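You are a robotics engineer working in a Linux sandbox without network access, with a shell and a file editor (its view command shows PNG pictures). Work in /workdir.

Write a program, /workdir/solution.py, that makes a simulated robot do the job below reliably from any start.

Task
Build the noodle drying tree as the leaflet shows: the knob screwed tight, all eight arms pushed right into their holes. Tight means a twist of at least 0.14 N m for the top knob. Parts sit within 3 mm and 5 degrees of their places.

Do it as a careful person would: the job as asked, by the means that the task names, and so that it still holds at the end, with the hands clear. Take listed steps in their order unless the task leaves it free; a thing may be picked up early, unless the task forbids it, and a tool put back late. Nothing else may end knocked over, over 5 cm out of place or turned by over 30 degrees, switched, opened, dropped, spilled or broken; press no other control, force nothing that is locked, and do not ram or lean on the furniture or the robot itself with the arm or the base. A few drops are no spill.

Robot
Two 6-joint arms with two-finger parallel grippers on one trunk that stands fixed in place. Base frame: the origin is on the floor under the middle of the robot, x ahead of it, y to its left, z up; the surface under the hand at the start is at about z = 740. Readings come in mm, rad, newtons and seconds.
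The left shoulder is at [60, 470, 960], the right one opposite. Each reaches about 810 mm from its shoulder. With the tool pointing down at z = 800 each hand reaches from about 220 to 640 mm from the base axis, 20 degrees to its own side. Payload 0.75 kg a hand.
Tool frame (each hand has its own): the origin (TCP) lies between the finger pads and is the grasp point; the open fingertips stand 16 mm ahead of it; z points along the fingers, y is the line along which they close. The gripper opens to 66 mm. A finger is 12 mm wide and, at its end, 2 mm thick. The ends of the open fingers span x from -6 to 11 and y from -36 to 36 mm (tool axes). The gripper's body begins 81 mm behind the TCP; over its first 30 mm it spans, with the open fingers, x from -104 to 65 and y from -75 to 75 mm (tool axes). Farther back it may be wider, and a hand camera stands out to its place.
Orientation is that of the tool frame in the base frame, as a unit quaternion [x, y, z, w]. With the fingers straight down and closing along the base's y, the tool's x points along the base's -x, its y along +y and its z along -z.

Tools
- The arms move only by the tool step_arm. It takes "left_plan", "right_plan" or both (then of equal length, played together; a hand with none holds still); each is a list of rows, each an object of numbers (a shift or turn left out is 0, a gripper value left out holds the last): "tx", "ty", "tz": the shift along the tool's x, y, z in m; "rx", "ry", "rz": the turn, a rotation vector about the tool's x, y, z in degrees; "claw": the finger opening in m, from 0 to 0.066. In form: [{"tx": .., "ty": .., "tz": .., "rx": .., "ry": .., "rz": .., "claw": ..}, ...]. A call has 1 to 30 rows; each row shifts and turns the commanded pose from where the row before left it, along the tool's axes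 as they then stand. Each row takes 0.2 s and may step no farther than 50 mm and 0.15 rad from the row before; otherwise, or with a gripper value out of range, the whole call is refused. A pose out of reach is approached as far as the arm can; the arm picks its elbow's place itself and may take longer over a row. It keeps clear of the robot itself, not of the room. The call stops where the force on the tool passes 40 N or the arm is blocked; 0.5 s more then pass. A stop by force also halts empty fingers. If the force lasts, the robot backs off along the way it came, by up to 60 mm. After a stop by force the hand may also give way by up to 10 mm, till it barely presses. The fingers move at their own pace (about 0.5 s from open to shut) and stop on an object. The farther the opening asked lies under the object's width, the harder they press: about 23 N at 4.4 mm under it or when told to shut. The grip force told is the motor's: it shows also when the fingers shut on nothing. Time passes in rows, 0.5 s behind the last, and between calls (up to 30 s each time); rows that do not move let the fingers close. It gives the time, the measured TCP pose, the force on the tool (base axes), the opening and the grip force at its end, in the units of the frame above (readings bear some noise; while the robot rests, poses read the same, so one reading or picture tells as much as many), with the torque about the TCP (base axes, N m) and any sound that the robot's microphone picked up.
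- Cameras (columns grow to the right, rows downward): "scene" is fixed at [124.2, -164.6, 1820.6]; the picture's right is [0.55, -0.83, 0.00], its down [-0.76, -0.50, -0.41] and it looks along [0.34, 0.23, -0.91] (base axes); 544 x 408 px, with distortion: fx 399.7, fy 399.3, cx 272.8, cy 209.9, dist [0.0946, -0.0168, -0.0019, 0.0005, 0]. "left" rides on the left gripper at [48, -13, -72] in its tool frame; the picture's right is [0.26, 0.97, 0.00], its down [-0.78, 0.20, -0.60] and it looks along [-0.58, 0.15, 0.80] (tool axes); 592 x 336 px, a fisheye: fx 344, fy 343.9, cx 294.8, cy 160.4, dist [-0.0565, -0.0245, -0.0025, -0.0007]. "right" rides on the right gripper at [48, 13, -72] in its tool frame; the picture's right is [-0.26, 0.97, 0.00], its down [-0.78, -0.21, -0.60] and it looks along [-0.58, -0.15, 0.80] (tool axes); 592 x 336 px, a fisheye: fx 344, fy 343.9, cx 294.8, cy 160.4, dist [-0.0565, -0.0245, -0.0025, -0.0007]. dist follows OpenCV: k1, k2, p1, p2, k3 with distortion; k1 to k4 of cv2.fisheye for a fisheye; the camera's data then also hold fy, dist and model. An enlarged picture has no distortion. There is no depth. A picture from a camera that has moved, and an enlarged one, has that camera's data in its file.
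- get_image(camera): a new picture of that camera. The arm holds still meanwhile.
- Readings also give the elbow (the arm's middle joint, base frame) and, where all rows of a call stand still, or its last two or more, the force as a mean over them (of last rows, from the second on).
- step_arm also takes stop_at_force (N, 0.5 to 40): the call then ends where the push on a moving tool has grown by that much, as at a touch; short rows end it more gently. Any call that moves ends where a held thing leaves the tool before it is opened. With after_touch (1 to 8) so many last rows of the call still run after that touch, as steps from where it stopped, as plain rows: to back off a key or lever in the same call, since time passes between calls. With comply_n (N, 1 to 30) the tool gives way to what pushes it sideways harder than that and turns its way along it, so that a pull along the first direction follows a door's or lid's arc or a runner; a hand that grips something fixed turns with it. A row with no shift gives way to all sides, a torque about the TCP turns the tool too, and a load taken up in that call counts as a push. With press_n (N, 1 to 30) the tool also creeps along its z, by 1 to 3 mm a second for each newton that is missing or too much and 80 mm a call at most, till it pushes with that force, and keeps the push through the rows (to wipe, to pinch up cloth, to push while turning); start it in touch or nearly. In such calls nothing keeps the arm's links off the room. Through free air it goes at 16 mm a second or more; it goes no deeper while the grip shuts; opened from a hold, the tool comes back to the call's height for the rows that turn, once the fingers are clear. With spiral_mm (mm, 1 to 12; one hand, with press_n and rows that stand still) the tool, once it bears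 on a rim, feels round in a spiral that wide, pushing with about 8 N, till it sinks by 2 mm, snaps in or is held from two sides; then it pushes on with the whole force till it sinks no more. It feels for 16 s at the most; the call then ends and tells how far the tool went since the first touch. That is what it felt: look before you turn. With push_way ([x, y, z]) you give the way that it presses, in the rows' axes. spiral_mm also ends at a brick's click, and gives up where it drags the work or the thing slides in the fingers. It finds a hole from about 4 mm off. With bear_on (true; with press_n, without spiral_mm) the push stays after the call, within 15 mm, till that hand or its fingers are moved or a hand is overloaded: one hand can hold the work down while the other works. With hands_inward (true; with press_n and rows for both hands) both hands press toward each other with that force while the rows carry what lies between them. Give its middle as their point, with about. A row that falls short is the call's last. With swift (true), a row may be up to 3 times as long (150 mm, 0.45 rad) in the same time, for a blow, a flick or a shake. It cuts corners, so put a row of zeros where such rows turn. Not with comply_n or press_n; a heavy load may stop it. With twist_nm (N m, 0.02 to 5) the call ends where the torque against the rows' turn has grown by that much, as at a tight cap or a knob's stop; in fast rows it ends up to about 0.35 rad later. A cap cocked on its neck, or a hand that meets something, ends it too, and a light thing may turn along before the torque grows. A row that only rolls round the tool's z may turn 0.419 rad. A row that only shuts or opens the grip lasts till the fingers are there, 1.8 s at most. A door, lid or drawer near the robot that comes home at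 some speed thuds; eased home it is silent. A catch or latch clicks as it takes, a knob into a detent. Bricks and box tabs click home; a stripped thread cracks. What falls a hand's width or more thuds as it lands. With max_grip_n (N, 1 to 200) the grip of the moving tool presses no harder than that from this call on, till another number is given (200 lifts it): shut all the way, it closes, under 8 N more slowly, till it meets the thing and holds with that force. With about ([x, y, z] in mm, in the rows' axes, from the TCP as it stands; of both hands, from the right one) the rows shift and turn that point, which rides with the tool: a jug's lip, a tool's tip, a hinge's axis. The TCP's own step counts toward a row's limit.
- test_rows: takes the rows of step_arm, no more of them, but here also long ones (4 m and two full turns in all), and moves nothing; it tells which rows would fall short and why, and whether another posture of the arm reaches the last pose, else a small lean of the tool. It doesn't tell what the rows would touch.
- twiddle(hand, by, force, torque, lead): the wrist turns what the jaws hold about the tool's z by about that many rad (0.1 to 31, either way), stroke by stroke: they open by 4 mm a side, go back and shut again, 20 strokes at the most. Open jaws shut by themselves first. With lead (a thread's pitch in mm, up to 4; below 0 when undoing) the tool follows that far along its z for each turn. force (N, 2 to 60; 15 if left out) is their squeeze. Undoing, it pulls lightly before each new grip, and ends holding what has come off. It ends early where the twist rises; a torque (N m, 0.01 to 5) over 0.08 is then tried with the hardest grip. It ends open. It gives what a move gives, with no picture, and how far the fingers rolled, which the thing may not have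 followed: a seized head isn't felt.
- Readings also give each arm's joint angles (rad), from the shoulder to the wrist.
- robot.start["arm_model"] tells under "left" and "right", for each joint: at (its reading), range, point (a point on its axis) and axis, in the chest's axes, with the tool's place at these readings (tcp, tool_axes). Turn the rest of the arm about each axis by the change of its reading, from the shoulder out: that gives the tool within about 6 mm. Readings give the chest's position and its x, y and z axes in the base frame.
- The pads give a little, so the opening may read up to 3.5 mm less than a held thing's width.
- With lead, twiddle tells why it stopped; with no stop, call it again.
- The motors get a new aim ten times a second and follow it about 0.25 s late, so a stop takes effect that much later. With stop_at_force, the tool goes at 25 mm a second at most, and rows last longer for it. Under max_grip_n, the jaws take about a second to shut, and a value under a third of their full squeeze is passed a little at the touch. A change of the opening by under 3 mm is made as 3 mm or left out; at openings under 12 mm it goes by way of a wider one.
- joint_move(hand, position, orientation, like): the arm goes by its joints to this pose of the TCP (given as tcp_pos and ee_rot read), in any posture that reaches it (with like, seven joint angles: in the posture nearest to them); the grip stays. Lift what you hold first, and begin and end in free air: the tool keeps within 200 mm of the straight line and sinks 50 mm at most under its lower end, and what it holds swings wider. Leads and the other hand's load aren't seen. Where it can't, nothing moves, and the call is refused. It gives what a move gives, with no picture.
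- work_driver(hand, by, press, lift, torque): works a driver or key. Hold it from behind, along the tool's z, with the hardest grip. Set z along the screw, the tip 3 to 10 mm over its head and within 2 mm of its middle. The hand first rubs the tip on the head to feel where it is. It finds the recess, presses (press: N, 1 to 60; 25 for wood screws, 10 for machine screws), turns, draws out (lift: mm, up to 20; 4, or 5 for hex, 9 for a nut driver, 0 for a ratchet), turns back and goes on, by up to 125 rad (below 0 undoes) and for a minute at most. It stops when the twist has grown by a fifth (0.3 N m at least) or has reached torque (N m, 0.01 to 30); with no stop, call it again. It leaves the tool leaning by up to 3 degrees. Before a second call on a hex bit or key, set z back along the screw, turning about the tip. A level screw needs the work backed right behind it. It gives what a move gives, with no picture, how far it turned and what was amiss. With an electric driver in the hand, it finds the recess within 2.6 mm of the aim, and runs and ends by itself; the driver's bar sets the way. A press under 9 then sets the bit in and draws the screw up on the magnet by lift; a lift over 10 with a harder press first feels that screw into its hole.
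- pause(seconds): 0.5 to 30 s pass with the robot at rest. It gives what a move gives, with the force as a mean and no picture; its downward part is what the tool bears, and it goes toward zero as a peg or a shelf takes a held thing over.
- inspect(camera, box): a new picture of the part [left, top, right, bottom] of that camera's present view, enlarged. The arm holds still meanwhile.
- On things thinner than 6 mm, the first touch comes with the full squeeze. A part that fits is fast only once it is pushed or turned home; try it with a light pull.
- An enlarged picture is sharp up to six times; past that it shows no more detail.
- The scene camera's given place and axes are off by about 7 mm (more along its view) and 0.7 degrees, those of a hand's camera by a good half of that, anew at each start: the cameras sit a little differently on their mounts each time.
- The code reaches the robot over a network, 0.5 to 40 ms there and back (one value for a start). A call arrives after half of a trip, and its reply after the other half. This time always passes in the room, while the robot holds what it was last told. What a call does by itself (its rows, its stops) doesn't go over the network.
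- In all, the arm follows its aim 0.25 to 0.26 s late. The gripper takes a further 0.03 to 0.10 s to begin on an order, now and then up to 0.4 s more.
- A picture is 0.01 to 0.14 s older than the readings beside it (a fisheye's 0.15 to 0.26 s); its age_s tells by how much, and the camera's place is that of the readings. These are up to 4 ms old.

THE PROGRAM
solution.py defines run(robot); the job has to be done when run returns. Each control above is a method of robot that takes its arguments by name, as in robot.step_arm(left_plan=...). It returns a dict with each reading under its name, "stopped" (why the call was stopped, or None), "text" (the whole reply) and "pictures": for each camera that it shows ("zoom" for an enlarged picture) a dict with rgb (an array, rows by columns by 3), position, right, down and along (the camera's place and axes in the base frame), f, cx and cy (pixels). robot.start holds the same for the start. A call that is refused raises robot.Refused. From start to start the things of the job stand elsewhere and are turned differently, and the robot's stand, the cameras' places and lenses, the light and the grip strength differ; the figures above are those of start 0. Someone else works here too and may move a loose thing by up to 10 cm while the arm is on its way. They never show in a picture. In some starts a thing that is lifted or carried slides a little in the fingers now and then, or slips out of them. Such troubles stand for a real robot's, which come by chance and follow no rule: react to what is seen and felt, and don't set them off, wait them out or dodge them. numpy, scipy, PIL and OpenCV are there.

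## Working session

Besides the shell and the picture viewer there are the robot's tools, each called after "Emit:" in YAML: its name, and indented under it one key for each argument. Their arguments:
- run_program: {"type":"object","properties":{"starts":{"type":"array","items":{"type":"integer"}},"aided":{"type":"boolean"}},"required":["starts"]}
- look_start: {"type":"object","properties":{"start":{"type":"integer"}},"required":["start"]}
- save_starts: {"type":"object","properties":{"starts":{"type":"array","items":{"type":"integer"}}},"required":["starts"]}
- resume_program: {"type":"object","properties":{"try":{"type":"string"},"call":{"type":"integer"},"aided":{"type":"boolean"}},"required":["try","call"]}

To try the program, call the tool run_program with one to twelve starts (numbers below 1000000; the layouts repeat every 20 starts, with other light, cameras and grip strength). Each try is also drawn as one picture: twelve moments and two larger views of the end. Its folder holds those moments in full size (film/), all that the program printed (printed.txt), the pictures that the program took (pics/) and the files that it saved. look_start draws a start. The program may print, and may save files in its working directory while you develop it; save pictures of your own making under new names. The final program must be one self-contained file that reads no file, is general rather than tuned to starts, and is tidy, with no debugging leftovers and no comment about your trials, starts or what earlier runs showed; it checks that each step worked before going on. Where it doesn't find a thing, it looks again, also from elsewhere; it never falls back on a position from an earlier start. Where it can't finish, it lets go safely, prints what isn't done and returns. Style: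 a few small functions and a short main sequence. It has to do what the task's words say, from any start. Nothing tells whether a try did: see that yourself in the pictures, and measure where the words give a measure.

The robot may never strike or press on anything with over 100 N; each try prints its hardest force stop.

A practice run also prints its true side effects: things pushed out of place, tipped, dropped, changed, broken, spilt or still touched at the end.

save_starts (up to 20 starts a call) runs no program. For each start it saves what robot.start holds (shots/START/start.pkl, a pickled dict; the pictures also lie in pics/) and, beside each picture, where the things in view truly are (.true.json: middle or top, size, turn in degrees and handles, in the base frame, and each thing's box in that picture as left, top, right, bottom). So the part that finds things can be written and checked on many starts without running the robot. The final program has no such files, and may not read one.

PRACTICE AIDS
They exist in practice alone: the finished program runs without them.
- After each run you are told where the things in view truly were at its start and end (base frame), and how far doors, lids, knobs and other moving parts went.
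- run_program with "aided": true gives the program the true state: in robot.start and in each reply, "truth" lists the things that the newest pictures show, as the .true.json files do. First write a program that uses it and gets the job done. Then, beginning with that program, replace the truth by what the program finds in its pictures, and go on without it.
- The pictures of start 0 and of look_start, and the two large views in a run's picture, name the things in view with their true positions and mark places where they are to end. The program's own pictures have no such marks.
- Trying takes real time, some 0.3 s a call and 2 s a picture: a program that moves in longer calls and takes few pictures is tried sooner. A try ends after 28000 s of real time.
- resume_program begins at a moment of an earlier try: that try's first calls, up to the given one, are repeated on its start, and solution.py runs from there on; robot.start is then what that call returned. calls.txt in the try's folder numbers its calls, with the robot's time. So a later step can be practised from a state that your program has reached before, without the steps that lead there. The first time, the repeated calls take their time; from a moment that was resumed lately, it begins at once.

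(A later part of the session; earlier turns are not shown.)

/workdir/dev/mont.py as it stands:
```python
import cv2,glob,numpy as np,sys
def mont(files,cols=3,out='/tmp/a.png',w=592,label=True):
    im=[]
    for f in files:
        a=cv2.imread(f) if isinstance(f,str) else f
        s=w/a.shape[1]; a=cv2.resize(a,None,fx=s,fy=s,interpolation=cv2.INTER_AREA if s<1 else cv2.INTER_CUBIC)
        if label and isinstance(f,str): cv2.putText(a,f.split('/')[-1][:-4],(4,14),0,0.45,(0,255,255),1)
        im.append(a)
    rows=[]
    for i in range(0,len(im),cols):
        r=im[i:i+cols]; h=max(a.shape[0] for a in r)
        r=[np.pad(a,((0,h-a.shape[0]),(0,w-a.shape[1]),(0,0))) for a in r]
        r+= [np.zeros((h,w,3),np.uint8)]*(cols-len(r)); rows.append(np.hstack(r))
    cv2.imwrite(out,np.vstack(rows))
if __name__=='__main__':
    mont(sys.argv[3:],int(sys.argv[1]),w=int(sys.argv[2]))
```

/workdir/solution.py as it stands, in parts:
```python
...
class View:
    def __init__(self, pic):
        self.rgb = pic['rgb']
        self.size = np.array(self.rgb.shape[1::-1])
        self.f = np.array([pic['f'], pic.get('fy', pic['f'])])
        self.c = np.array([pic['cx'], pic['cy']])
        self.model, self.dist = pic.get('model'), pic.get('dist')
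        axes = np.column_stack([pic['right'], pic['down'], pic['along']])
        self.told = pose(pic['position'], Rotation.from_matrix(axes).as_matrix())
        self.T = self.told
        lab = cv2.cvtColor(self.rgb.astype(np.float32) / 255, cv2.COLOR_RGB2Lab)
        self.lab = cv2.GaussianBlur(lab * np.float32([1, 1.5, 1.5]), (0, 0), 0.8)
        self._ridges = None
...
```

View /tmp/a.png

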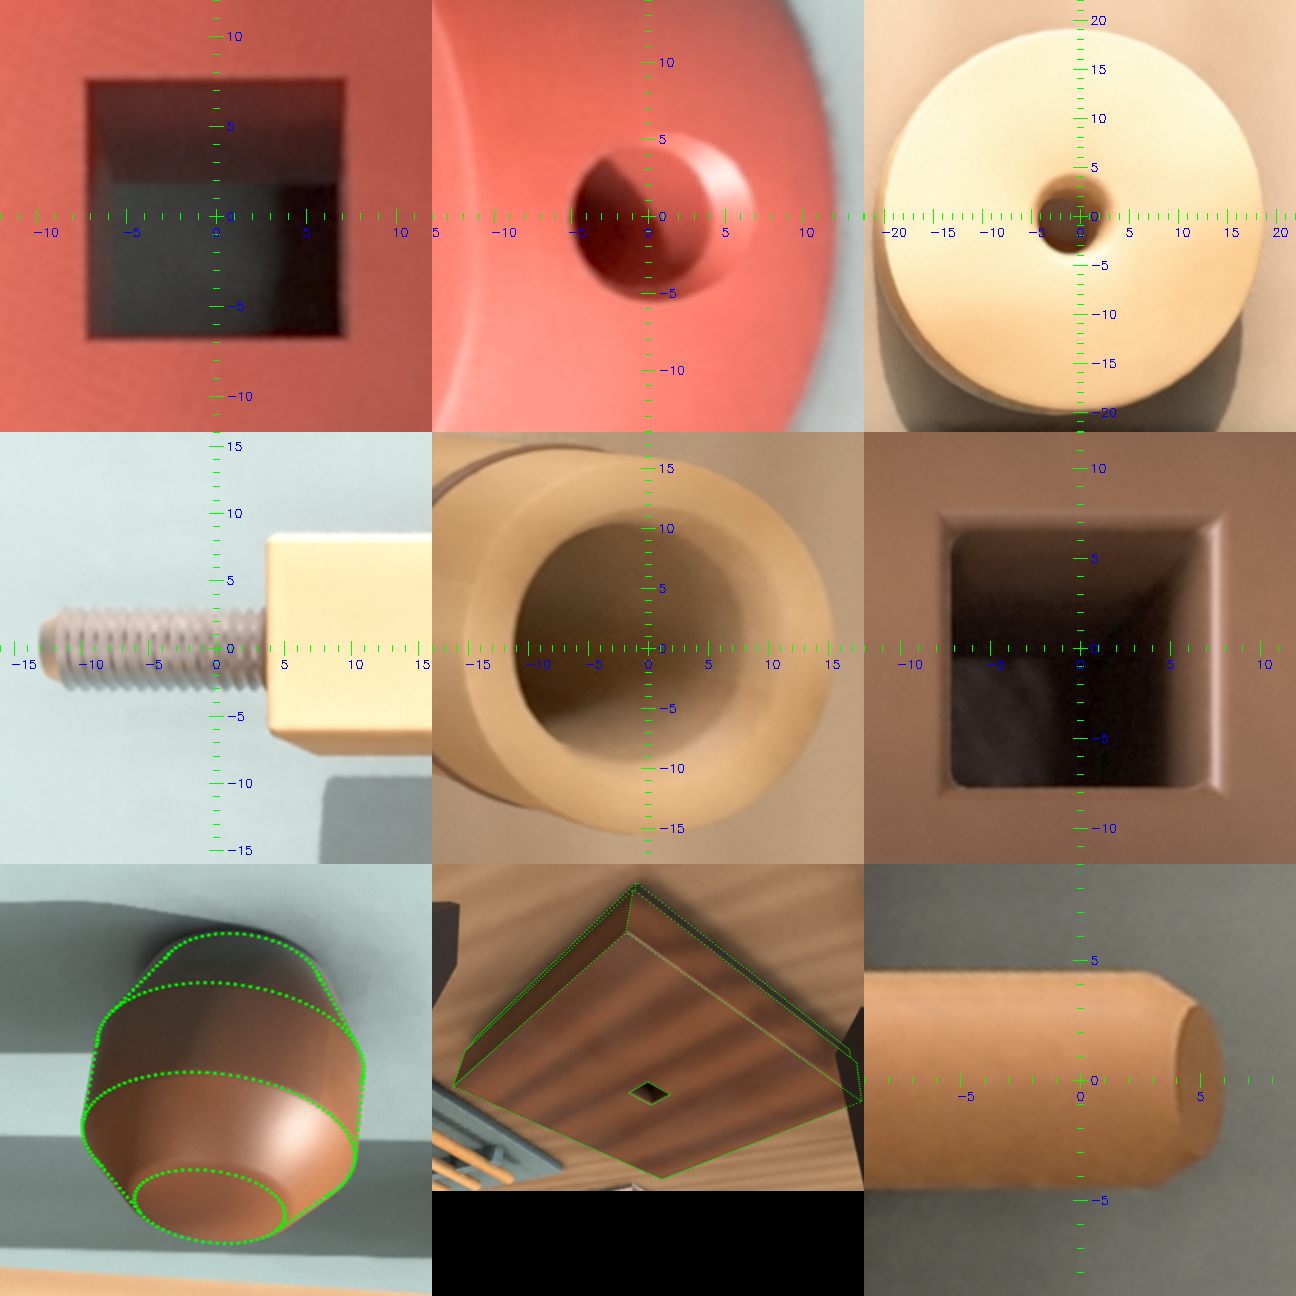

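```bash
mkdir -p /workdir/src; cd /workdir
cat > src/10_geometry.py <<'E'
"""Builds the noodle drying tree with two arms.

The parts are found by fitting their outlines to the edges in the pictures. The arms
are calibrated on the same outlines. One hand then places each part while the other
hand's camera watches. Units: mm, rad and N, unless a name says degrees.
"""
import itertools

import cv2
import numpy as np
from scipy.spatial import ConvexHull
from scipy.spatial.transform import Rotation

TABLE = 740.0
UP = np.array([0.0, 0.0, 1.0])
DEG = np.pi / 180


class Trouble(Exception):
    """A step did not work out."""


# ---------------------------------------------------------------- poses

def turn(v):
    return cv2.Rodrigues(np.asarray(v, float))[0]


def turn_of(R):
    return Rotation.from_matrix(R).as_rotvec()


def yawed(angle):
    return turn([0, 0, angle])


def pose(p=(0, 0, 0), R=None):
    T = np.eye(4)
    T[:3, 3] = p
    if R is not None:
        T[:3, :3] = R
    return T


def twist(x):
    return pose(x[:3], turn(x[3:6]))


def nudged(T, x):
    """T shifted by x[:3] and turned about its origin by x[3:], in base axes."""
    return pose(T[:3, 3] + x[:3], turn(x[3:6]) @ T[:3, :3])


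def slid(T, x):
    """T shifted by x[:2] in the level and turned about the vertical by x[2]."""
    return nudged(T, [x[0], x[1], 0, 0, 0, x[2]])


def lifted(T, height):
    return pose(height * UP) @ T


def gap_to(A, B):
    return np.r_[B[:3, 3] - A[:3, 3], turn_of(B[:3, :3] @ A[:3, :3].T)]


def inv(T):
    return pose(-T[:3, :3].T @ T[:3, 3], T[:3, :3].T)


def apply(T, points):
    return np.asarray(points, float) @ T[:3, :3].T + T[:3, 3]


def norm(v):
    return np.linalg.norm(v, axis=-1)


def unit(v):
    return v / np.linalg.norm(v, axis=-1, keepdims=True)


def bearing(v):
    return np.arctan2(v[1], v[0])


def wrap(angle, period=2 * np.pi):
    return (angle + period / 2) % period - period / 2


def pointing(azimuth, lean):
    """Tool axes with level jaws: fingers down, then raised by lean toward azimuth."""
    return yawed(azimuth) @ turn([0, np.pi - lean, 0])


def aligning(a, b):
    """The least turn that takes direction a to direction b."""
    axis = np.cross(a, b)
    return turn(axis / (norm(axis) + 1e-12) * np.arctan2(norm(axis), a @ b))


# ---------------------------------------------------------------- shapes

class Solid:
    """A convex body, as bounding planes and as points on its surface."""

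    def __init__(self, corners):
        self.corners = np.array(corners, float)
        self.hull = ConvexHull(self.corners)
        self.planes = np.unique(self.hull.equations.round(4), axis=0)
        self.middle = self.corners.mean(0)
        self.radius = norm(self.corners - self.middle).max()

    def skin(self, step):
        points = []
        for a, b, c in self.corners[self.hull.simplices]:
            n = int(max(norm(a - b), norm(b - c), norm(c - a)) / step) + 1
            points += [a + (b - a) * i / n + (c - a) * j / n for i in range(n + 1) for j in range(n + 1 - i)]
        points = np.vstack([self.corners, points])
        return points[np.unique(np.round(points / step), axis=0, return_index=True)[1]]

    def heights(self, points):
        return points @ self.planes[:, :3].T + self.planes[:, 3]

    def hides(self, eye, points):
        a, b = self.heights(points) + 0.1, self.heights(eye) + 0.1
        cut = a / (a - b + 1e-12)
        enters = np.where(a > 0, np.where(b > 0, 2, cut), 0).max(1)
        return enters < np.where((a <= 0) & (b > 0), cut, 1).min(1)


class Shape:
    """Straight edges, rings and round walls that show in pictures, and solids that hide them."""

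    def __init__(self, lines=(), rings=(), walls=(), solids=()):
        self.lines, self.rings, self.walls, self.solids = list(lines), list(rings), list(walls), list(solids)

    def __add__(self, other):
        return Shape(self.lines + other.lines, self.rings + other.rings,
                     self.walls + other.walls, self.solids + other.solids)

    def bulk(self):
        return Shape(solids=self.solids)

    def corners(self):
        return np.vstack([solid.corners for solid in self.solids])

    def skin(self, step):
        return np.vstack([solid.skin(step) for solid in self.solids])

    def outline(self, eye, step):
        """Points on the edges as seen from eye, and the edges' directions there."""
        lines = list(self.lines)
        for z0, r0, z1, r1 in self.walls:
            cosine = (r0 - (r0 - r1) / (z1 - z0) * (eye[2] - z0)) / (norm(eye[:2]) + 1e-9)
            if abs(cosine) < 1:
                for a in bearing(eye) + np.array([1, -1]) * np.arccos(cosine):
                    lines.append([[r * np.cos(a), r * np.sin(a), z] for z, r in ((z0, r0), (z1, r1))])
        points, ways = [np.zeros((0, 3))], [np.zeros((0, 3))]
        for a, b in np.reshape(np.array(lines, float), (-1, 2, 3)):
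            n = int(np.clip(norm(b - a) / step, 1, 250))
            points.append(a + (b - a) * (np.arange(n)[:, None] + 0.5) / n)
            ways.append(np.tile(unit(b - a), (n, 1)))
        for T, r in self.rings:
            a = np.linspace(0, 2 * np.pi, int(np.clip(2 * np.pi * r / step, 10, 250)), endpoint=False)
            points.append(apply(T, np.c_[r * np.cos(a), r * np.sin(a), 0 * a]))
            ways.append(np.c_[-np.sin(a), np.cos(a), 0 * a] @ T[:3, :3].T)
        return np.vstack(points), np.vstack(ways)

    def distance(self, points):
        """How near the points come to the solids; below zero inside, never overrated."""
        least = 100.0
        for solid in self.solids:
            near = points[norm(points - solid.middle) < solid.radius + least]
            if len(near):
                least = min(least, solid.heights(near).max(1).min())
        return least


def box(xs, ys, zs):
    return Shape(solids=[Solid(list(itertools.product(xs, ys, zs)))])


def frame(width, depth, z):
    corners = np.array([[1, 1, 1], [-1, 1, 1], [-1, -1, 1], [1, -1, 1]]) * [width / 2, depth / 2, z]
    return Shape([(corners[i - 1], corners[i]) for i in range(4)])


def block(width, depth, z0, z1):
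    low, high = frame(width, depth, z0), frame(width, depth, z1)
    uprights = Shape([(a[0], b[0]) for a, b in zip(low.lines, high.lines)])
    return low + high + uprights + box((-width / 2, width / 2), (-depth / 2, depth / 2), (z0, z1))


def rings(*levels):
    return Shape(rings=[(pose([0, 0, z]), r) for z, r in levels])


def turned(*profile):
    """A round body from its (z, radius) profile, without rims."""
    a = np.linspace(0, 2 * np.pi, 32, endpoint=False)
    corners = np.vstack([np.c_[r * np.cos(a), r * np.sin(a), z + 0 * a] for z, r in profile])
    return Shape(walls=[p + q for p, q in zip(profile, profile[1:])], solids=[Solid(corners)])


def drum(height, radius):
    profile = (-height / 2, radius), (height / 2, radius)
    return turned(*profile) + rings(*profile)

E
cat > src/20_parts.py <<'E'

# ---------------------------------------------------------------- the parts and the hand

def hole_pose(angle):
    """A side hole's mouth in its hub's frame, z pointing out."""
    return pose(R=yawed(angle)) @ pose([30, 0, 0], turn([0, np.pi / 2, 0]))


def hub(first_hole):
    holes = [(hole_pose(first_hole + k * np.pi / 2) @ pose([0, 0, -0.05]), 5.7) for k in range(4)]
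    return drum(24, 30) + frame(14.4, 14.4, 12) + frame(14.4, 14.4, -12) + Shape(rings=holes)


def sleeve(height):
    return drum(height, 15.3) + rings((height / 2, 11), (-height / 2, 11))


FIRST_HOLE = {'dark hub': 0.0, 'red hub': np.pi / 4}
KNOB_PROFILE = (-14.5, 9.0), (-4.0, 14.7), (7.0, 14.7), (14.5, 8.0)
SHAPES = {
    'parts board': block(260, 290, -4, 4),
    'dowel board': block(200, 290, -4, 4),
    'base': block(150, 150, -8, 16) + block(146, 146, -16, -8).bulk() + frame(15, 15, 16),
    'post': block(14, 14, -114.5, 98.5) + turned((98.5, 2.8), (114, 2.8)),
    'long sleeve': sleeve(100),
    'dark hub': hub(FIRST_HOLE['dark hub']),
    'short sleeve': sleeve(40),
    'red hub': hub(FIRST_HOLE['red hub']),
    'washer': drum(9, 19) + rings((4.5, 3.9), (-4.5, 3.9)),
    'knob': turned(*KNOB_PROFILE) + rings(KNOB_PROFILE[0], KNOB_PROFILE[-1], (-14.5, 3.3)),
    'dowel': turned((-70, 3.2), (-67.7, 4.5), (67.7, 4.5), (70, 3.2)) + rings((-70, 3.2), (70, 3.2)),
}
# The post's two cradles and the dowels' two rails stand on their boards.
SHAPES['parts board'] += box((-70, -60), (103, 127), (4, 18)) + box((60, 70), (103, 127), (4, 18))
SHAPES['dowel board'] += box((-47, -39), (-135, 135), (4, 17)) + box((39, 47), (-135, 135), (4, 17))


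def finger(side):
    """One finger, y counted from its pad."""
    levels = (16, -1, 10, 2), (-36, -24, 29, 22), (-50, -32, 33, 25), (-58, -28, 28, 25), (-75, -23, 23, 25)
    return Shape(solids=[Solid([(x, side * y, z) for z, x0, x1, thick in levels for x in (x0, x1) for y in (0, thick)])])


def finger_edges(side):
    edges = [(-1, 0, 16), (-20, 5.3, -38)], [(-1, 0, 16), (10, 0, 16)], [(10, 2, 16), (16.1, 15.9, -15.7)]
    return Shape([np.array(edge) * [1, side, 1] for edge in edges])


FINGERS = {side: finger(side) for side in (1, -1)}
FINGER_SKIN = {side: shape.skin(4) for side, shape in FINGERS.items()}
PALM = (box((-27, 27), (-76, 76), (-106, -73)) + box((-38, 30), (-32, 32), (-230, -100))
        + box((-104, -42), (-24, 24), (-135, -86)))
PALM_SKIN = PALM.skin(7)
LENS_HOUSING = {'left': box((42, 66), (-27, -3), (-88, -66)), 'right': box((42, 66), (3, 27), (-88, -66))}
LENS_SKIN = {side: shape.skin(6) for side, shape in LENS_HOUSING.items()}


class Thing:
    """A part or board; T is its pose in the base frame, z along its axis."""

    def __init__(self, kind, T=None):
        self.kind, self.shape, self.T = kind, SHAPES[kind], T
        self.skin = self.shape.skin(20 if 'board' in kind else 6)
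        self.fitted = False

    @property
    def at(self):
        return self.T[:3, 3]

    @property
    def axis(self):
        return self.T[:3, 2]

E
cat > src/30_vision.py <<'E'

# ---------------------------------------------------------------- pictures

class Lens:
    def __init__(self, picture):
        self.size = np.array(picture['rgb'].shape[1::-1])
        self.f = np.array([picture['f'], picture.get('fy', picture['f'])])
        self.c = np.array([picture['cx'], picture['cy']])
        self.model, self.dist = picture.get('model'), picture.get('dist')
        axes = np.column_stack([picture['right'], picture['down'], picture['along']])
        self.told = pose(picture['position'], Rotation.from_matrix(axes).as_matrix())

    def pixels(self, points):
        """Where points given in the camera's frame show."""
        x = points[..., :2] / np.maximum(points[..., 2:], 1e-3)
        r2, k = np.sum(x * x, -1, keepdims=True) + 1e-12, self.dist
        if self.model == 'fisheye':
            t = np.minimum(np.arctan(np.sqrt(r2)), 1.25)
            x = x * t * np.polyval([k[3], k[2], k[1], k[0], 1], t * t) / np.sqrt(r2)
        elif self.model == 'radial':
            r2, p = np.minimum(r2, 2.0), np.array([k[3], k[2]])
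            x = x * (np.polyval([k[4], k[1], k[0], 1], r2) + 2 * (x @ p)[..., None]) + r2 * p
        return x * self.f + self.c

    def rays(self, pixels):
        x = (np.asarray(pixels, float) - self.c) / self.f
        for _ in range(25):
            points = np.concatenate([x, np.ones_like(x[..., :1])], -1)
            x = x + (pixels - self.pixels(points)) / self.f
        return unit(points)

    def shows(self, pixels, margin=3):
        return np.all((pixels > margin) & (pixels < self.size - 1 - margin), -1)

    def window(self, points):
        """The box to enlarge for a look at points given in the camera's frame."""
        pixels = self.pixels(points)
        low, high = pixels.min(0), pixels.max(0)
        half = max((high - low).max() / 2, self.size[0] / 12)
        middle = np.clip((low + high) / 2, 12, self.size - 12)
        return [int(v) for v in np.r_[np.maximum(middle - half, 0), np.minimum(middle + half, self.size)]]


class View(Lens):
    """A picture; T is the best guess of its camera's pose, screens are the robot's parts in it."""

    def __init__(self, picture, T=None, screens=()):
        super().__init__(picture)
        self.picture, self.screens = picture, list(screens)
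        self.T = self.told if T is None else T
        lab = cv2.cvtColor(picture['rgb'].astype(np.float32) / 255, cv2.COLOR_RGB2Lab)
        self.lab = cv2.GaussianBlur(lab * np.float32([1, 1.5, 1.5]), (0, 0), 0.8)
        self.maps = None

    def shrunk(self, factor):
        size = np.round(self.size / factor).astype(int)
        f, c = self.f * size / self.size, (self.c + 0.5) * size / self.size - 0.5
        rgb = cv2.resize(self.picture['rgb'], size, interpolation=cv2.INTER_AREA)
        return View(dict(self.picture, rgb=rgb, f=f[0], fy=f[1], cx=c[0], cy=c[1]), self.T, self.screens)

    def on_level(self, pixels, z):
        way = self.rays(pixels) @ self.T[:3, :3].T
        return self.T[:3, 3] + way * (z - self.T[2, 3]) / way[..., 2:]

    def pixels_of(self, points):
        return self.pixels(apply(inv(self.T), points))

    def colours(self, pixels):
        return cv2.remap(self.lab, np.float32(pixels).reshape(1, -1, 2), None, cv2.INTER_LINEAR,
                         borderMode=cv2.BORDER_REPLICATE)[0]

    def edge_maps(self):
        """For twelve directions: how surely an edge with that normal runs near each pixel."""
        if self.maps is None:
            gx, gy = (cv2.Sobel(self.lab, cv2.CV_32F, *d) / 8 for d in ((1, 0), (0, 1)))
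            xx, xy, yy = ((a * b).sum(2) for a, b in ((gx, gx), (gx, gy), (gy, gy)))
            sure, angle = (xx + yy) / (xx + yy + 4), 0.5 * np.arctan2(2 * xy, xx - yy)
            maps = (sure * np.cos(angle - np.float32(k * np.pi / 12)) ** 12 for k in range(12))
            self.maps = np.array([cv2.GaussianBlur(m, (0, 0), 1.0) for m in maps])
        return self.maps

    def outline(self, shape, M, others=(), step=4.0):
        """The visible edge points of a shape at M (camera frame), their pixels and normals."""
        eye = inv(M)[:3, 3]
        points, ways = shape.outline(eye, step * max(norm(eye), 70) / self.f[0])
        seen = apply(M, points)
        keep = (seen[:, 2] > 15) & self.shows(self.pixels(seen))
        for other, N in [(shape, M), *others, *(self.screens if shape.solids else ())]:
            if other.solids and keep.any():
                N = inv(N)
                for solid in other.solids:
                    keep[keep] = ~solid.hides(N[:3, 3], apply(N, seen[keep]))
        pixels = self.pixels(seen[keep])
        along = unit(self.pixels(seen[keep] + 0.1 * ways[keep] @ M[:3, :3].T) - pixels + 1e-9)
        return points[keep], pixels, along[:, ::-1] * [1, -1]

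    def edges_near(self, pixels, normals, reach):
        """The four strongest edges across each outline point: their offsets and how sure they are."""
        steps = np.arange(-reach - 2, reach + 3.0)
        line = pixels[:, None] + normals[:, None] * steps[:, None]
        along = normals[:, None, ::-1] * [1, -1]
        profile = sum(cv2.remap(self.lab, np.float32(line + side * along), None, cv2.INTER_LINEAR,
                                borderMode=cv2.BORDER_REPLICATE) for side in (-1.5, 0, 1.5)) / 3
        slope = norm(profile[:, 2:] - profile[:, :-2]) / 2
        a, b, c = slope[:, :-2], slope[:, 1:-1], slope[:, 2:]
        peaks = np.where((b >= a) & (b > c), b, 0)
        offsets = steps[2:-2] + np.clip(0.5 * (a - c) / np.minimum(a - 2 * b + c, -1e-6), -0.5, 0.5)
        best = np.argsort(-peaks, 1)[:, :4]
        peaks = np.take_along_axis(peaks, best, 1)
        sure = peaks ** 2 / (peaks ** 2 + 1.2 ** 2) * np.sqrt(peaks / (peaks[:, :1] + 1e-6))
        return np.take_along_axis(offsets, best, 1), sure

    def best_shift(self, items, reach, others=()):
        """The shift, in pixels, that lays the outlines of (shape, M) items best on edges; and its score."""
        outlines = [self.outline(shape, M, [*items, *others]) for shape, M in items]
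        pixels, normals = (np.vstack([o[k] for o in outlines]) for k in (1, 2))
        if len(pixels) < 12:
            return np.zeros(2), 0.0
        maps, (width, height) = self.edge_maps(), self.size
        scores = np.zeros((2 * reach + 1, 2 * reach + 1), np.float32)
        kinds = np.round(bearing(normals.T) / np.pi * 12).astype(int) % 12
        for kind, (u, v) in zip(kinds, np.round(pixels).astype(int) - reach):
            u0, v0, u1, v1 = max(u, 0), max(v, 0), min(u + len(scores), width), min(v + len(scores), height)
            scores[v0 - v:v1 - v, u0 - u:u1 - u] += maps[kind, v0:v1, u0:u1]
        v, u = np.unravel_index(scores.argmax(), scores.shape)
        return np.array([u - reach, v - reach]), scores[v, u] / (len(pixels) + 6)


def fit(pairs, model, spread, reaches, x=None):
    """Fit parameters x, each known beforehand to its spread, so that outlines lie on edges.

    pairs holds (view, shape), and model(x) gives each shape's pose in its view's frame.
    Returns x and, for each pair, the share of its outline that found an edge and the outline's length.
    """
    spread = np.asarray(spread, float)
    x = np.zeros(len(spread)) if x is None else np.array(x, float)
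    found, count = np.zeros(len(pairs)), np.zeros(len(pairs))
    for reach in reaches:
        poses, seen = model(x), []
        for i, (view, shape) in enumerate(pairs):
            others = [(s, N) for k, ((v, s), N) in enumerate(zip(pairs, poses)) if v is view and k != i and shape.solids]
            points, pixels, normals = view.outline(shape, poses[i], others)
            if len(points):
                seen.append((i, points, pixels, normals, *view.edges_near(pixels, normals, reach)))
        if not seen:
            break
        offsets, sure = (np.vstack([s[k] for s in seen]) for k in (4, 5))
        slopes = []
        for step in np.diag(spread) * 1e-4:
            moved = model(x + step)
            slopes.append(np.concatenate([
                np.zeros(len(points)) if np.array_equal(moved[i], poses[i])
                else np.sum((pairs[i][0].pixels(apply(moved[i], points)) - pixels) * normals, 1) * 1e4
                for i, points, pixels, normals, _, _ in seen]))
        J, start = np.transpose(slopes), x
        for width in reach * np.array([0.6, 0.5, 0.4, 0.35, 0.3, 0.3]):
            miss = offsets - (J @ ((x - start) / spread))[:, None]
            likely = sure * np.exp(-0.5 * (miss / width) ** 2)
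            weight = likely / (likely.sum(1, keepdims=True) + 0.15) / (2 * width ** 2)
            x = x + spread * np.linalg.solve((J.T * weight.sum(1)) @ J + np.eye(len(x)),
                                             J.T @ (weight * miss).sum(1) - x / spread)
        owner = np.concatenate([np.full(len(s[1]), s[0]) for s in seen])
        count = np.bincount(owner, minlength=len(pairs))
        found = np.bincount(owner, likely.max(1), len(pairs)) / np.maximum(count, 1)
    return x, found, count

E
python3 - <<'E'
import sys,pickle,cv2; sys.path.insert(0,'/workdir/dev')
from mont import mont
ims=[pickle.load(open(f'/workdir/shots/{s}/start.pkl','rb'))['pictures']['scene']['rgb'][:,:,::-1].copy() for s in (9,10,12,14,15,16,17,18,19)]
mont(ims,3,w=450)
E
```

```text
(no output)
```

View /tmp/a.png

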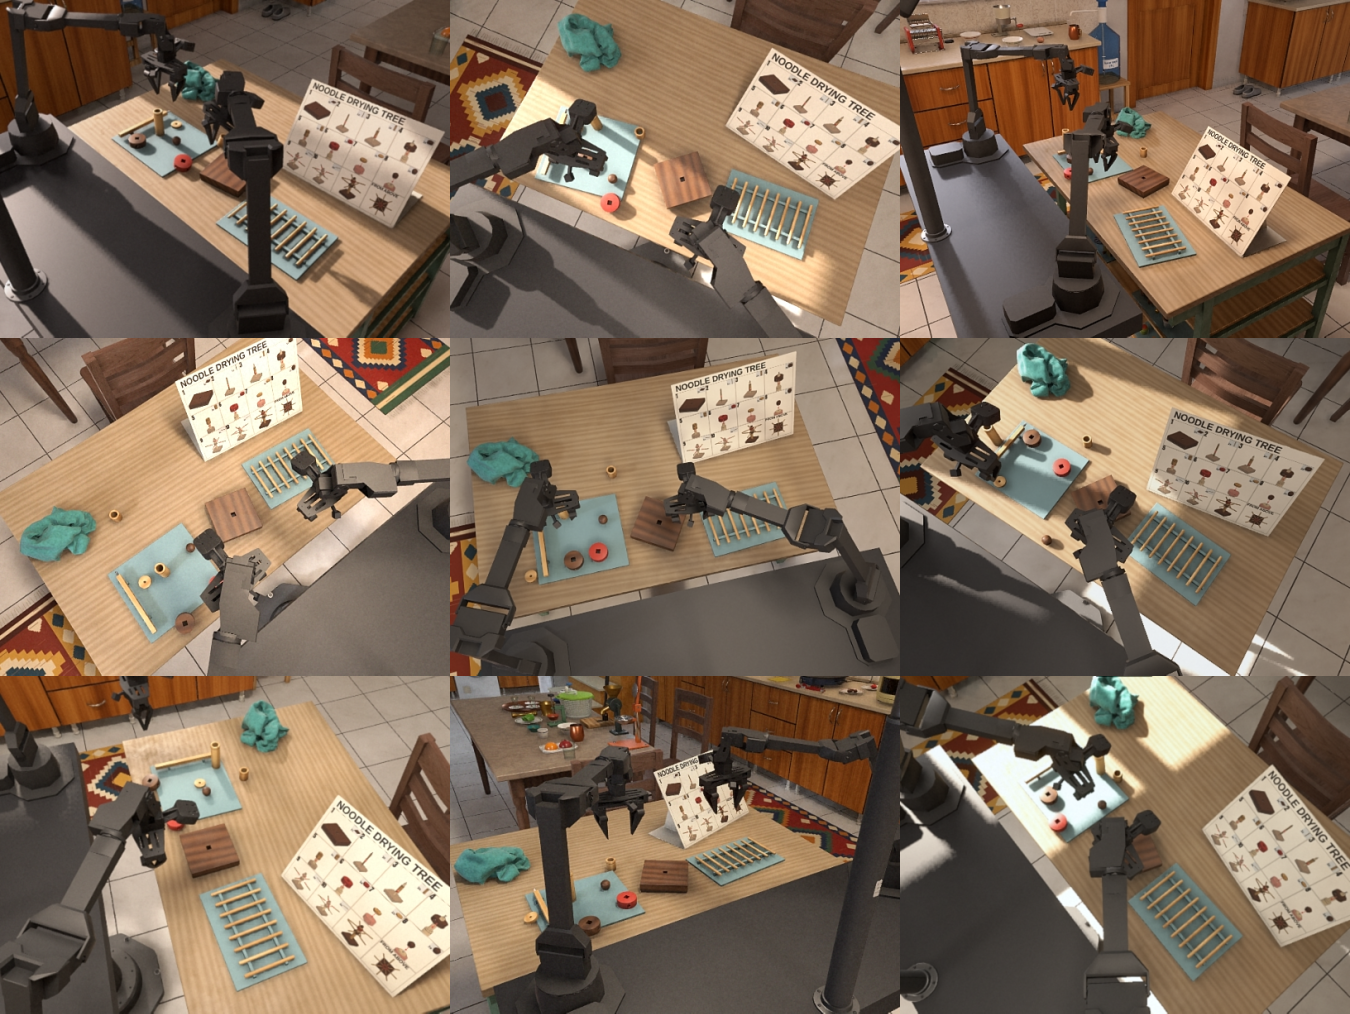

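```bash
cd /workdir; ls -la . src dev
```

```text
.:
total 52
drwxr-xr-x  8 agent agent  4096 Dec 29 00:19 .
drwxr-xr-x 22 root  root   4096 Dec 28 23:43 ..
drwxr-xr-x  2 agent agent  4096 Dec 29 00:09 dev
drwxr-xr-x  2 agent agent  4096 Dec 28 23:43 pics
drwxr-xr-x 10 agent agent  4096 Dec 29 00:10 runs
drwxr-xr-x 22 agent agent  4096 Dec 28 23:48 shots
-rw-r--r--  1 agent agent 16102 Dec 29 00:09 solution.py
drwxr-xr-x  2 agent agent  4096 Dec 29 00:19 src
drwxr-xr-x  3 agent agent  4096 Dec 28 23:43 start0

dev:
total 64
drwxr-xr-x 2 agent agent 4096 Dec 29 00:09 .
drwxr-xr-x 8 agent agent 4096 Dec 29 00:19 ..
-rw-r--r-- 1 agent agent 5499 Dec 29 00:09 a0.py
-rw-r--r-- 1 agent agent 4631 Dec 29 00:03 cal1.py
-rw-r--r-- 1 agent agent 2422 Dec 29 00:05 cal2.py
-rw-r--r-- 1 agent agent  773 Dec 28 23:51 e1.py
-rw-r--r-- 1 agent agent 1508 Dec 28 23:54 e2.py
-rw-r--r-- 1 agent agent 1815 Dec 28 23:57 e3.py
-rw-r--r-- 1 agent agent 1539 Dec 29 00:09 e4.py
-rw-r--r-- 1 agent agent 2278 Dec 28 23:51 lib0.py
-rw-r--r-- 1 agent agent  789 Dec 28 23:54 mont.py
-rw-r--r-- 1 agent agent 9064 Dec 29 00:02 v0.py

src:
total 32
drwxr-xr-x 2 agent agent 4096 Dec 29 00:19 .
drwxr-xr-x 8 agent agent 4096 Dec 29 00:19 ..
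-rw-r--r-- 1 agent agent 6860 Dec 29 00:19 10_geometry.py
-rw-r--r-- 1 agent agent 3021 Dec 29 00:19 20_parts.py
-rw-r--r-- 1 agent agent 9015 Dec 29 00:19 30_vision.py
```

```bash
cd /workdir; cat src/10_geometry.py src/20_parts.py
```

```text
"""Builds the noodle drying tree with two arms.

The parts are found by fitting their outlines to the edges in the pictures. The arms
are calibrated on the same outlines. One hand then places each part while the other
hand's camera watches. Units: mm, rad and N, unless a name says degrees.
"""
import itertools

import cv2
import numpy as np
from scipy.spatial import ConvexHull
from scipy.spatial.transform import Rotation

TABLE = 740.0
UP = np.array([0.0, 0.0, 1.0])
DEG = np.pi / 180


class Trouble(Exception):
    """A step did not work out."""


# ---------------------------------------------------------------- poses

def turn(v):
    return cv2.Rodrigues(np.asarray(v, float))[0]


def turn_of(R):
    return Rotation.from_matrix(R).as_rotvec()


def yawed(angle):
    return turn([0, 0, angle])


def pose(p=(0, 0, 0), R=None):
    T = np.eye(4)
    T[:3, 3] = p
    if R is not None:
        T[:3, :3] = R
    return T


def twist(x):
    return pose(x[:3], turn(x[3:6]))


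def nudged(T, x):
    """T shifted by x[:3] and turned about its origin by x[3:], in base axes."""
    return pose(T[:3, 3] + x[:3], turn(x[3:6]) @ T[:3, :3])


def slid(T, x):
    """T shifted by x[:2] in the level and turned about the vertical by x[2]."""
    return nudged(T, [x[0], x[1], 0, 0, 0, x[2]])


def lifted(T, height):
    return pose(height * UP) @ T


def gap_to(A, B):
    return np.r_[B[:3, 3] - A[:3, 3], turn_of(B[:3, :3] @ A[:3, :3].T)]


def inv(T):
    return pose(-T[:3, :3].T @ T[:3, 3], T[:3, :3].T)


def apply(T, points):
    return np.asarray(points, float) @ T[:3, :3].T + T[:3, 3]


def norm(v):
    return np.linalg.norm(v, axis=-1)


def unit(v):
    return v / np.linalg.norm(v, axis=-1, keepdims=True)


def bearing(v):
    return np.arctan2(v[1], v[0])


def wrap(angle, period=2 * np.pi):
    return (angle + period / 2) % period - period / 2


def pointing(azimuth, lean):
    """Tool axes with level jaws: fingers down, then raised by lean toward azimuth."""
    return yawed(azimuth) @ turn([0, np.pi - lean, 0])


def aligning(a, b):
    """The least turn that takes direction a to direction b."""
    axis = np.cross(a, b)
    return turn(axis / (norm(axis) + 1e-12) * np.arctan2(norm(axis), a @ b))


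# ---------------------------------------------------------------- shapes

class Solid:
    """A convex body, as bounding planes and as points on its surface."""

    def __init__(self, corners):
        self.corners = np.array(corners, float)
        self.hull = ConvexHull(self.corners)
        self.planes = np.unique(self.hull.equations.round(4), axis=0)
        self.middle = self.corners.mean(0)
        self.radius = norm(self.corners - self.middle).max()

    def skin(self, step):
        points = []
        for a, b, c in self.corners[self.hull.simplices]:
            n = int(max(norm(a - b), norm(b - c), norm(c - a)) / step) + 1
            points += [a + (b - a) * i / n + (c - a) * j / n for i in range(n + 1) for j in range(n + 1 - i)]
        points = np.vstack([self.corners, points])
        return points[np.unique(np.round(points / step), axis=0, return_index=True)[1]]

    def heights(self, points):
        return points @ self.planes[:, :3].T + self.planes[:, 3]

    def hides(self, eye, points):
        a, b = self.heights(points) + 0.1, self.heights(eye) + 0.1
        cut = a / (a - b + 1e-12)
        enters = np.where(a > 0, np.where(b > 0, 2, cut), 0).max(1)
        return enters < np.where((a <= 0) & (b > 0), cut, 1).min(1)


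class Shape:
    """Straight edges, rings and round walls that show in pictures, and solids that hide them."""

    def __init__(self, lines=(), rings=(), walls=(), solids=()):
        self.lines, self.rings, self.walls, self.solids = list(lines), list(rings), list(walls), list(solids)

    def __add__(self, other):
        return Shape(self.lines + other.lines, self.rings + other.rings,
                     self.walls + other.walls, self.solids + other.solids)

    def bulk(self):
        return Shape(solids=self.solids)

    def corners(self):
        return np.vstack([solid.corners for solid in self.solids])

    def skin(self, step):
        return np.vstack([solid.skin(step) for solid in self.solids])

    def outline(self, eye, step):
        """Points on the edges as seen from eye, and the edges' directions there."""
        lines = list(self.lines)
        for z0, r0, z1, r1 in self.walls:
            cosine = (r0 - (r0 - r1) / (z1 - z0) * (eye[2] - z0)) / (norm(eye[:2]) + 1e-9)
            if abs(cosine) < 1:
                for a in bearing(eye) + np.array([1, -1]) * np.arccos(cosine):
                    lines.append([[r * np.cos(a), r * np.sin(a), z] for z, r in ((z0, r0), (z1, r1))])
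        points, ways = [np.zeros((0, 3))], [np.zeros((0, 3))]
        for a, b in np.reshape(np.array(lines, float), (-1, 2, 3)):
            n = int(np.clip(norm(b - a) / step, 1, 250))
            points.append(a + (b - a) * (np.arange(n)[:, None] + 0.5) / n)
            ways.append(np.tile(unit(b - a), (n, 1)))
        for T, r in self.rings:
            a = np.linspace(0, 2 * np.pi, int(np.clip(2 * np.pi * r / step, 10, 250)), endpoint=False)
            points.append(apply(T, np.c_[r * np.cos(a), r * np.sin(a), 0 * a]))
            ways.append(np.c_[-np.sin(a), np.cos(a), 0 * a] @ T[:3, :3].T)
        return np.vstack(points), np.vstack(ways)

    def distance(self, points):
        """How near the points come to the solids; below zero inside, never overrated."""
        least = 100.0
        for solid in self.solids:
            near = points[norm(points - solid.middle) < solid.radius + least]
            if len(near):
                least = min(least, solid.heights(near).max(1).min())
        return least


def box(xs, ys, zs):
    return Shape(solids=[Solid(list(itertools.product(xs, ys, zs)))])


def frame(width, depth, z):
    corners = np.array([[1, 1, 1], [-1, 1, 1], [-1, -1, 1], [1, -1, 1]]) * [width / 2, depth / 2, z]
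    return Shape([(corners[i - 1], corners[i]) for i in range(4)])


def block(width, depth, z0, z1):
    low, high = frame(width, depth, z0), frame(width, depth, z1)
    uprights = Shape([(a[0], b[0]) for a, b in zip(low.lines, high.lines)])
    return low + high + uprights + box((-width / 2, width / 2), (-depth / 2, depth / 2), (z0, z1))


def rings(*levels):
    return Shape(rings=[(pose([0, 0, z]), r) for z, r in levels])


def turned(*profile):
    """A round body from its (z, radius) profile, without rims."""
    a = np.linspace(0, 2 * np.pi, 32, endpoint=False)
    corners = np.vstack([np.c_[r * np.cos(a), r * np.sin(a), z + 0 * a] for z, r in profile])
    return Shape(walls=[p + q for p, q in zip(profile, profile[1:])], solids=[Solid(corners)])


def drum(height, radius):
    profile = (-height / 2, radius), (height / 2, radius)
    return turned(*profile) + rings(*profile)


# ---------------------------------------------------------------- the parts and the hand

def hole_pose(angle):
    """A side hole's mouth in its hub's frame, z pointing out."""
    return pose(R=yawed(angle)) @ pose([30, 0, 0], turn([0, np.pi / 2, 0]))


def hub(first_hole):
    holes = [(hole_pose(first_hole + k * np.pi / 2) @ pose([0, 0, -0.05]), 5.7) for k in range(4)]
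    return drum(24, 30) + frame(14.4, 14.4, 12) + frame(14.4, 14.4, -12) + Shape(rings=holes)


def sleeve(height):
    return drum(height, 15.3) + rings((height / 2, 11), (-height / 2, 11))


FIRST_HOLE = {'dark hub': 0.0, 'red hub': np.pi / 4}
KNOB_PROFILE = (-14.5, 9.0), (-4.0, 14.7), (7.0, 14.7), (14.5, 8.0)
SHAPES = {
    'parts board': block(260, 290, -4, 4),
    'dowel board': block(200, 290, -4, 4),
    'base': block(150, 150, -8, 16) + block(146, 146, -16, -8).bulk() + frame(15, 15, 16),
    'post': block(14, 14, -114.5, 98.5) + turned((98.5, 2.8), (114, 2.8)),
    'long sleeve': sleeve(100),
    'dark hub': hub(FIRST_HOLE['dark hub']),
    'short sleeve': sleeve(40),
    'red hub': hub(FIRST_HOLE['red hub']),
    'washer': drum(9, 19) + rings((4.5, 3.9), (-4.5, 3.9)),
    'knob': turned(*KNOB_PROFILE) + rings(KNOB_PROFILE[0], KNOB_PROFILE[-1], (-14.5, 3.3)),
    'dowel': turned((-70, 3.2), (-67.7, 4.5), (67.7, 4.5), (70, 3.2)) + rings((-70, 3.2), (70, 3.2)),
}
# The post's two cradles and the dowels' two rails stand on their boards.
SHAPES['parts board'] += box((-70, -60), (103, 127), (4, 18)) + box((60, 70), (103, 127), (4, 18))
SHAPES['dowel board'] += box((-47, -39), (-135, 135), (4, 17)) + box((39, 47), (-135, 135), (4, 17))


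def finger(side):
    """One finger, y counted from its pad."""
    levels = (16, -1, 10, 2), (-36, -24, 29, 22), (-50, -32, 33, 25), (-58, -28, 28, 25), (-75, -23, 23, 25)
    return Shape(solids=[Solid([(x, side * y, z) for z, x0, x1, thick in levels for x in (x0, x1) for y in (0, thick)])])


def finger_edges(side):
    edges = [(-1, 0, 16), (-20, 5.3, -38)], [(-1, 0, 16), (10, 0, 16)], [(10, 2, 16), (16.1, 15.9, -15.7)]
    return Shape([np.array(edge) * [1, side, 1] for edge in edges])


FINGERS = {side: finger(side) for side in (1, -1)}
FINGER_SKIN = {side: shape.skin(4) for side, shape in FINGERS.items()}
PALM = (box((-27, 27), (-76, 76), (-106, -73)) + box((-38, 30), (-32, 32), (-230, -100))
        + box((-104, -42), (-24, 24), (-135, -86)))
PALM_SKIN = PALM.skin(7)
LENS_HOUSING = {'left': box((42, 66), (-27, -3), (-88, -66)), 'right': box((42, 66), (3, 27), (-88, -66))}
LENS_SKIN = {side: shape.skin(6) for side, shape in LENS_HOUSING.items()}


class Thing:
    """A part or board; T is its pose in the base frame, z along its axis."""

    def __init__(self, kind, T=None):
        self.kind, self.shape, self.T = kind, SHAPES[kind], T
        self.skin = self.shape.skin(20 if 'board' in kind else 6)
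        self.fitted = False

    @property
    def at(self):
        return self.T[:3, 3]

    @property
    def axis(self):
        return self.T[:3, 2]
```

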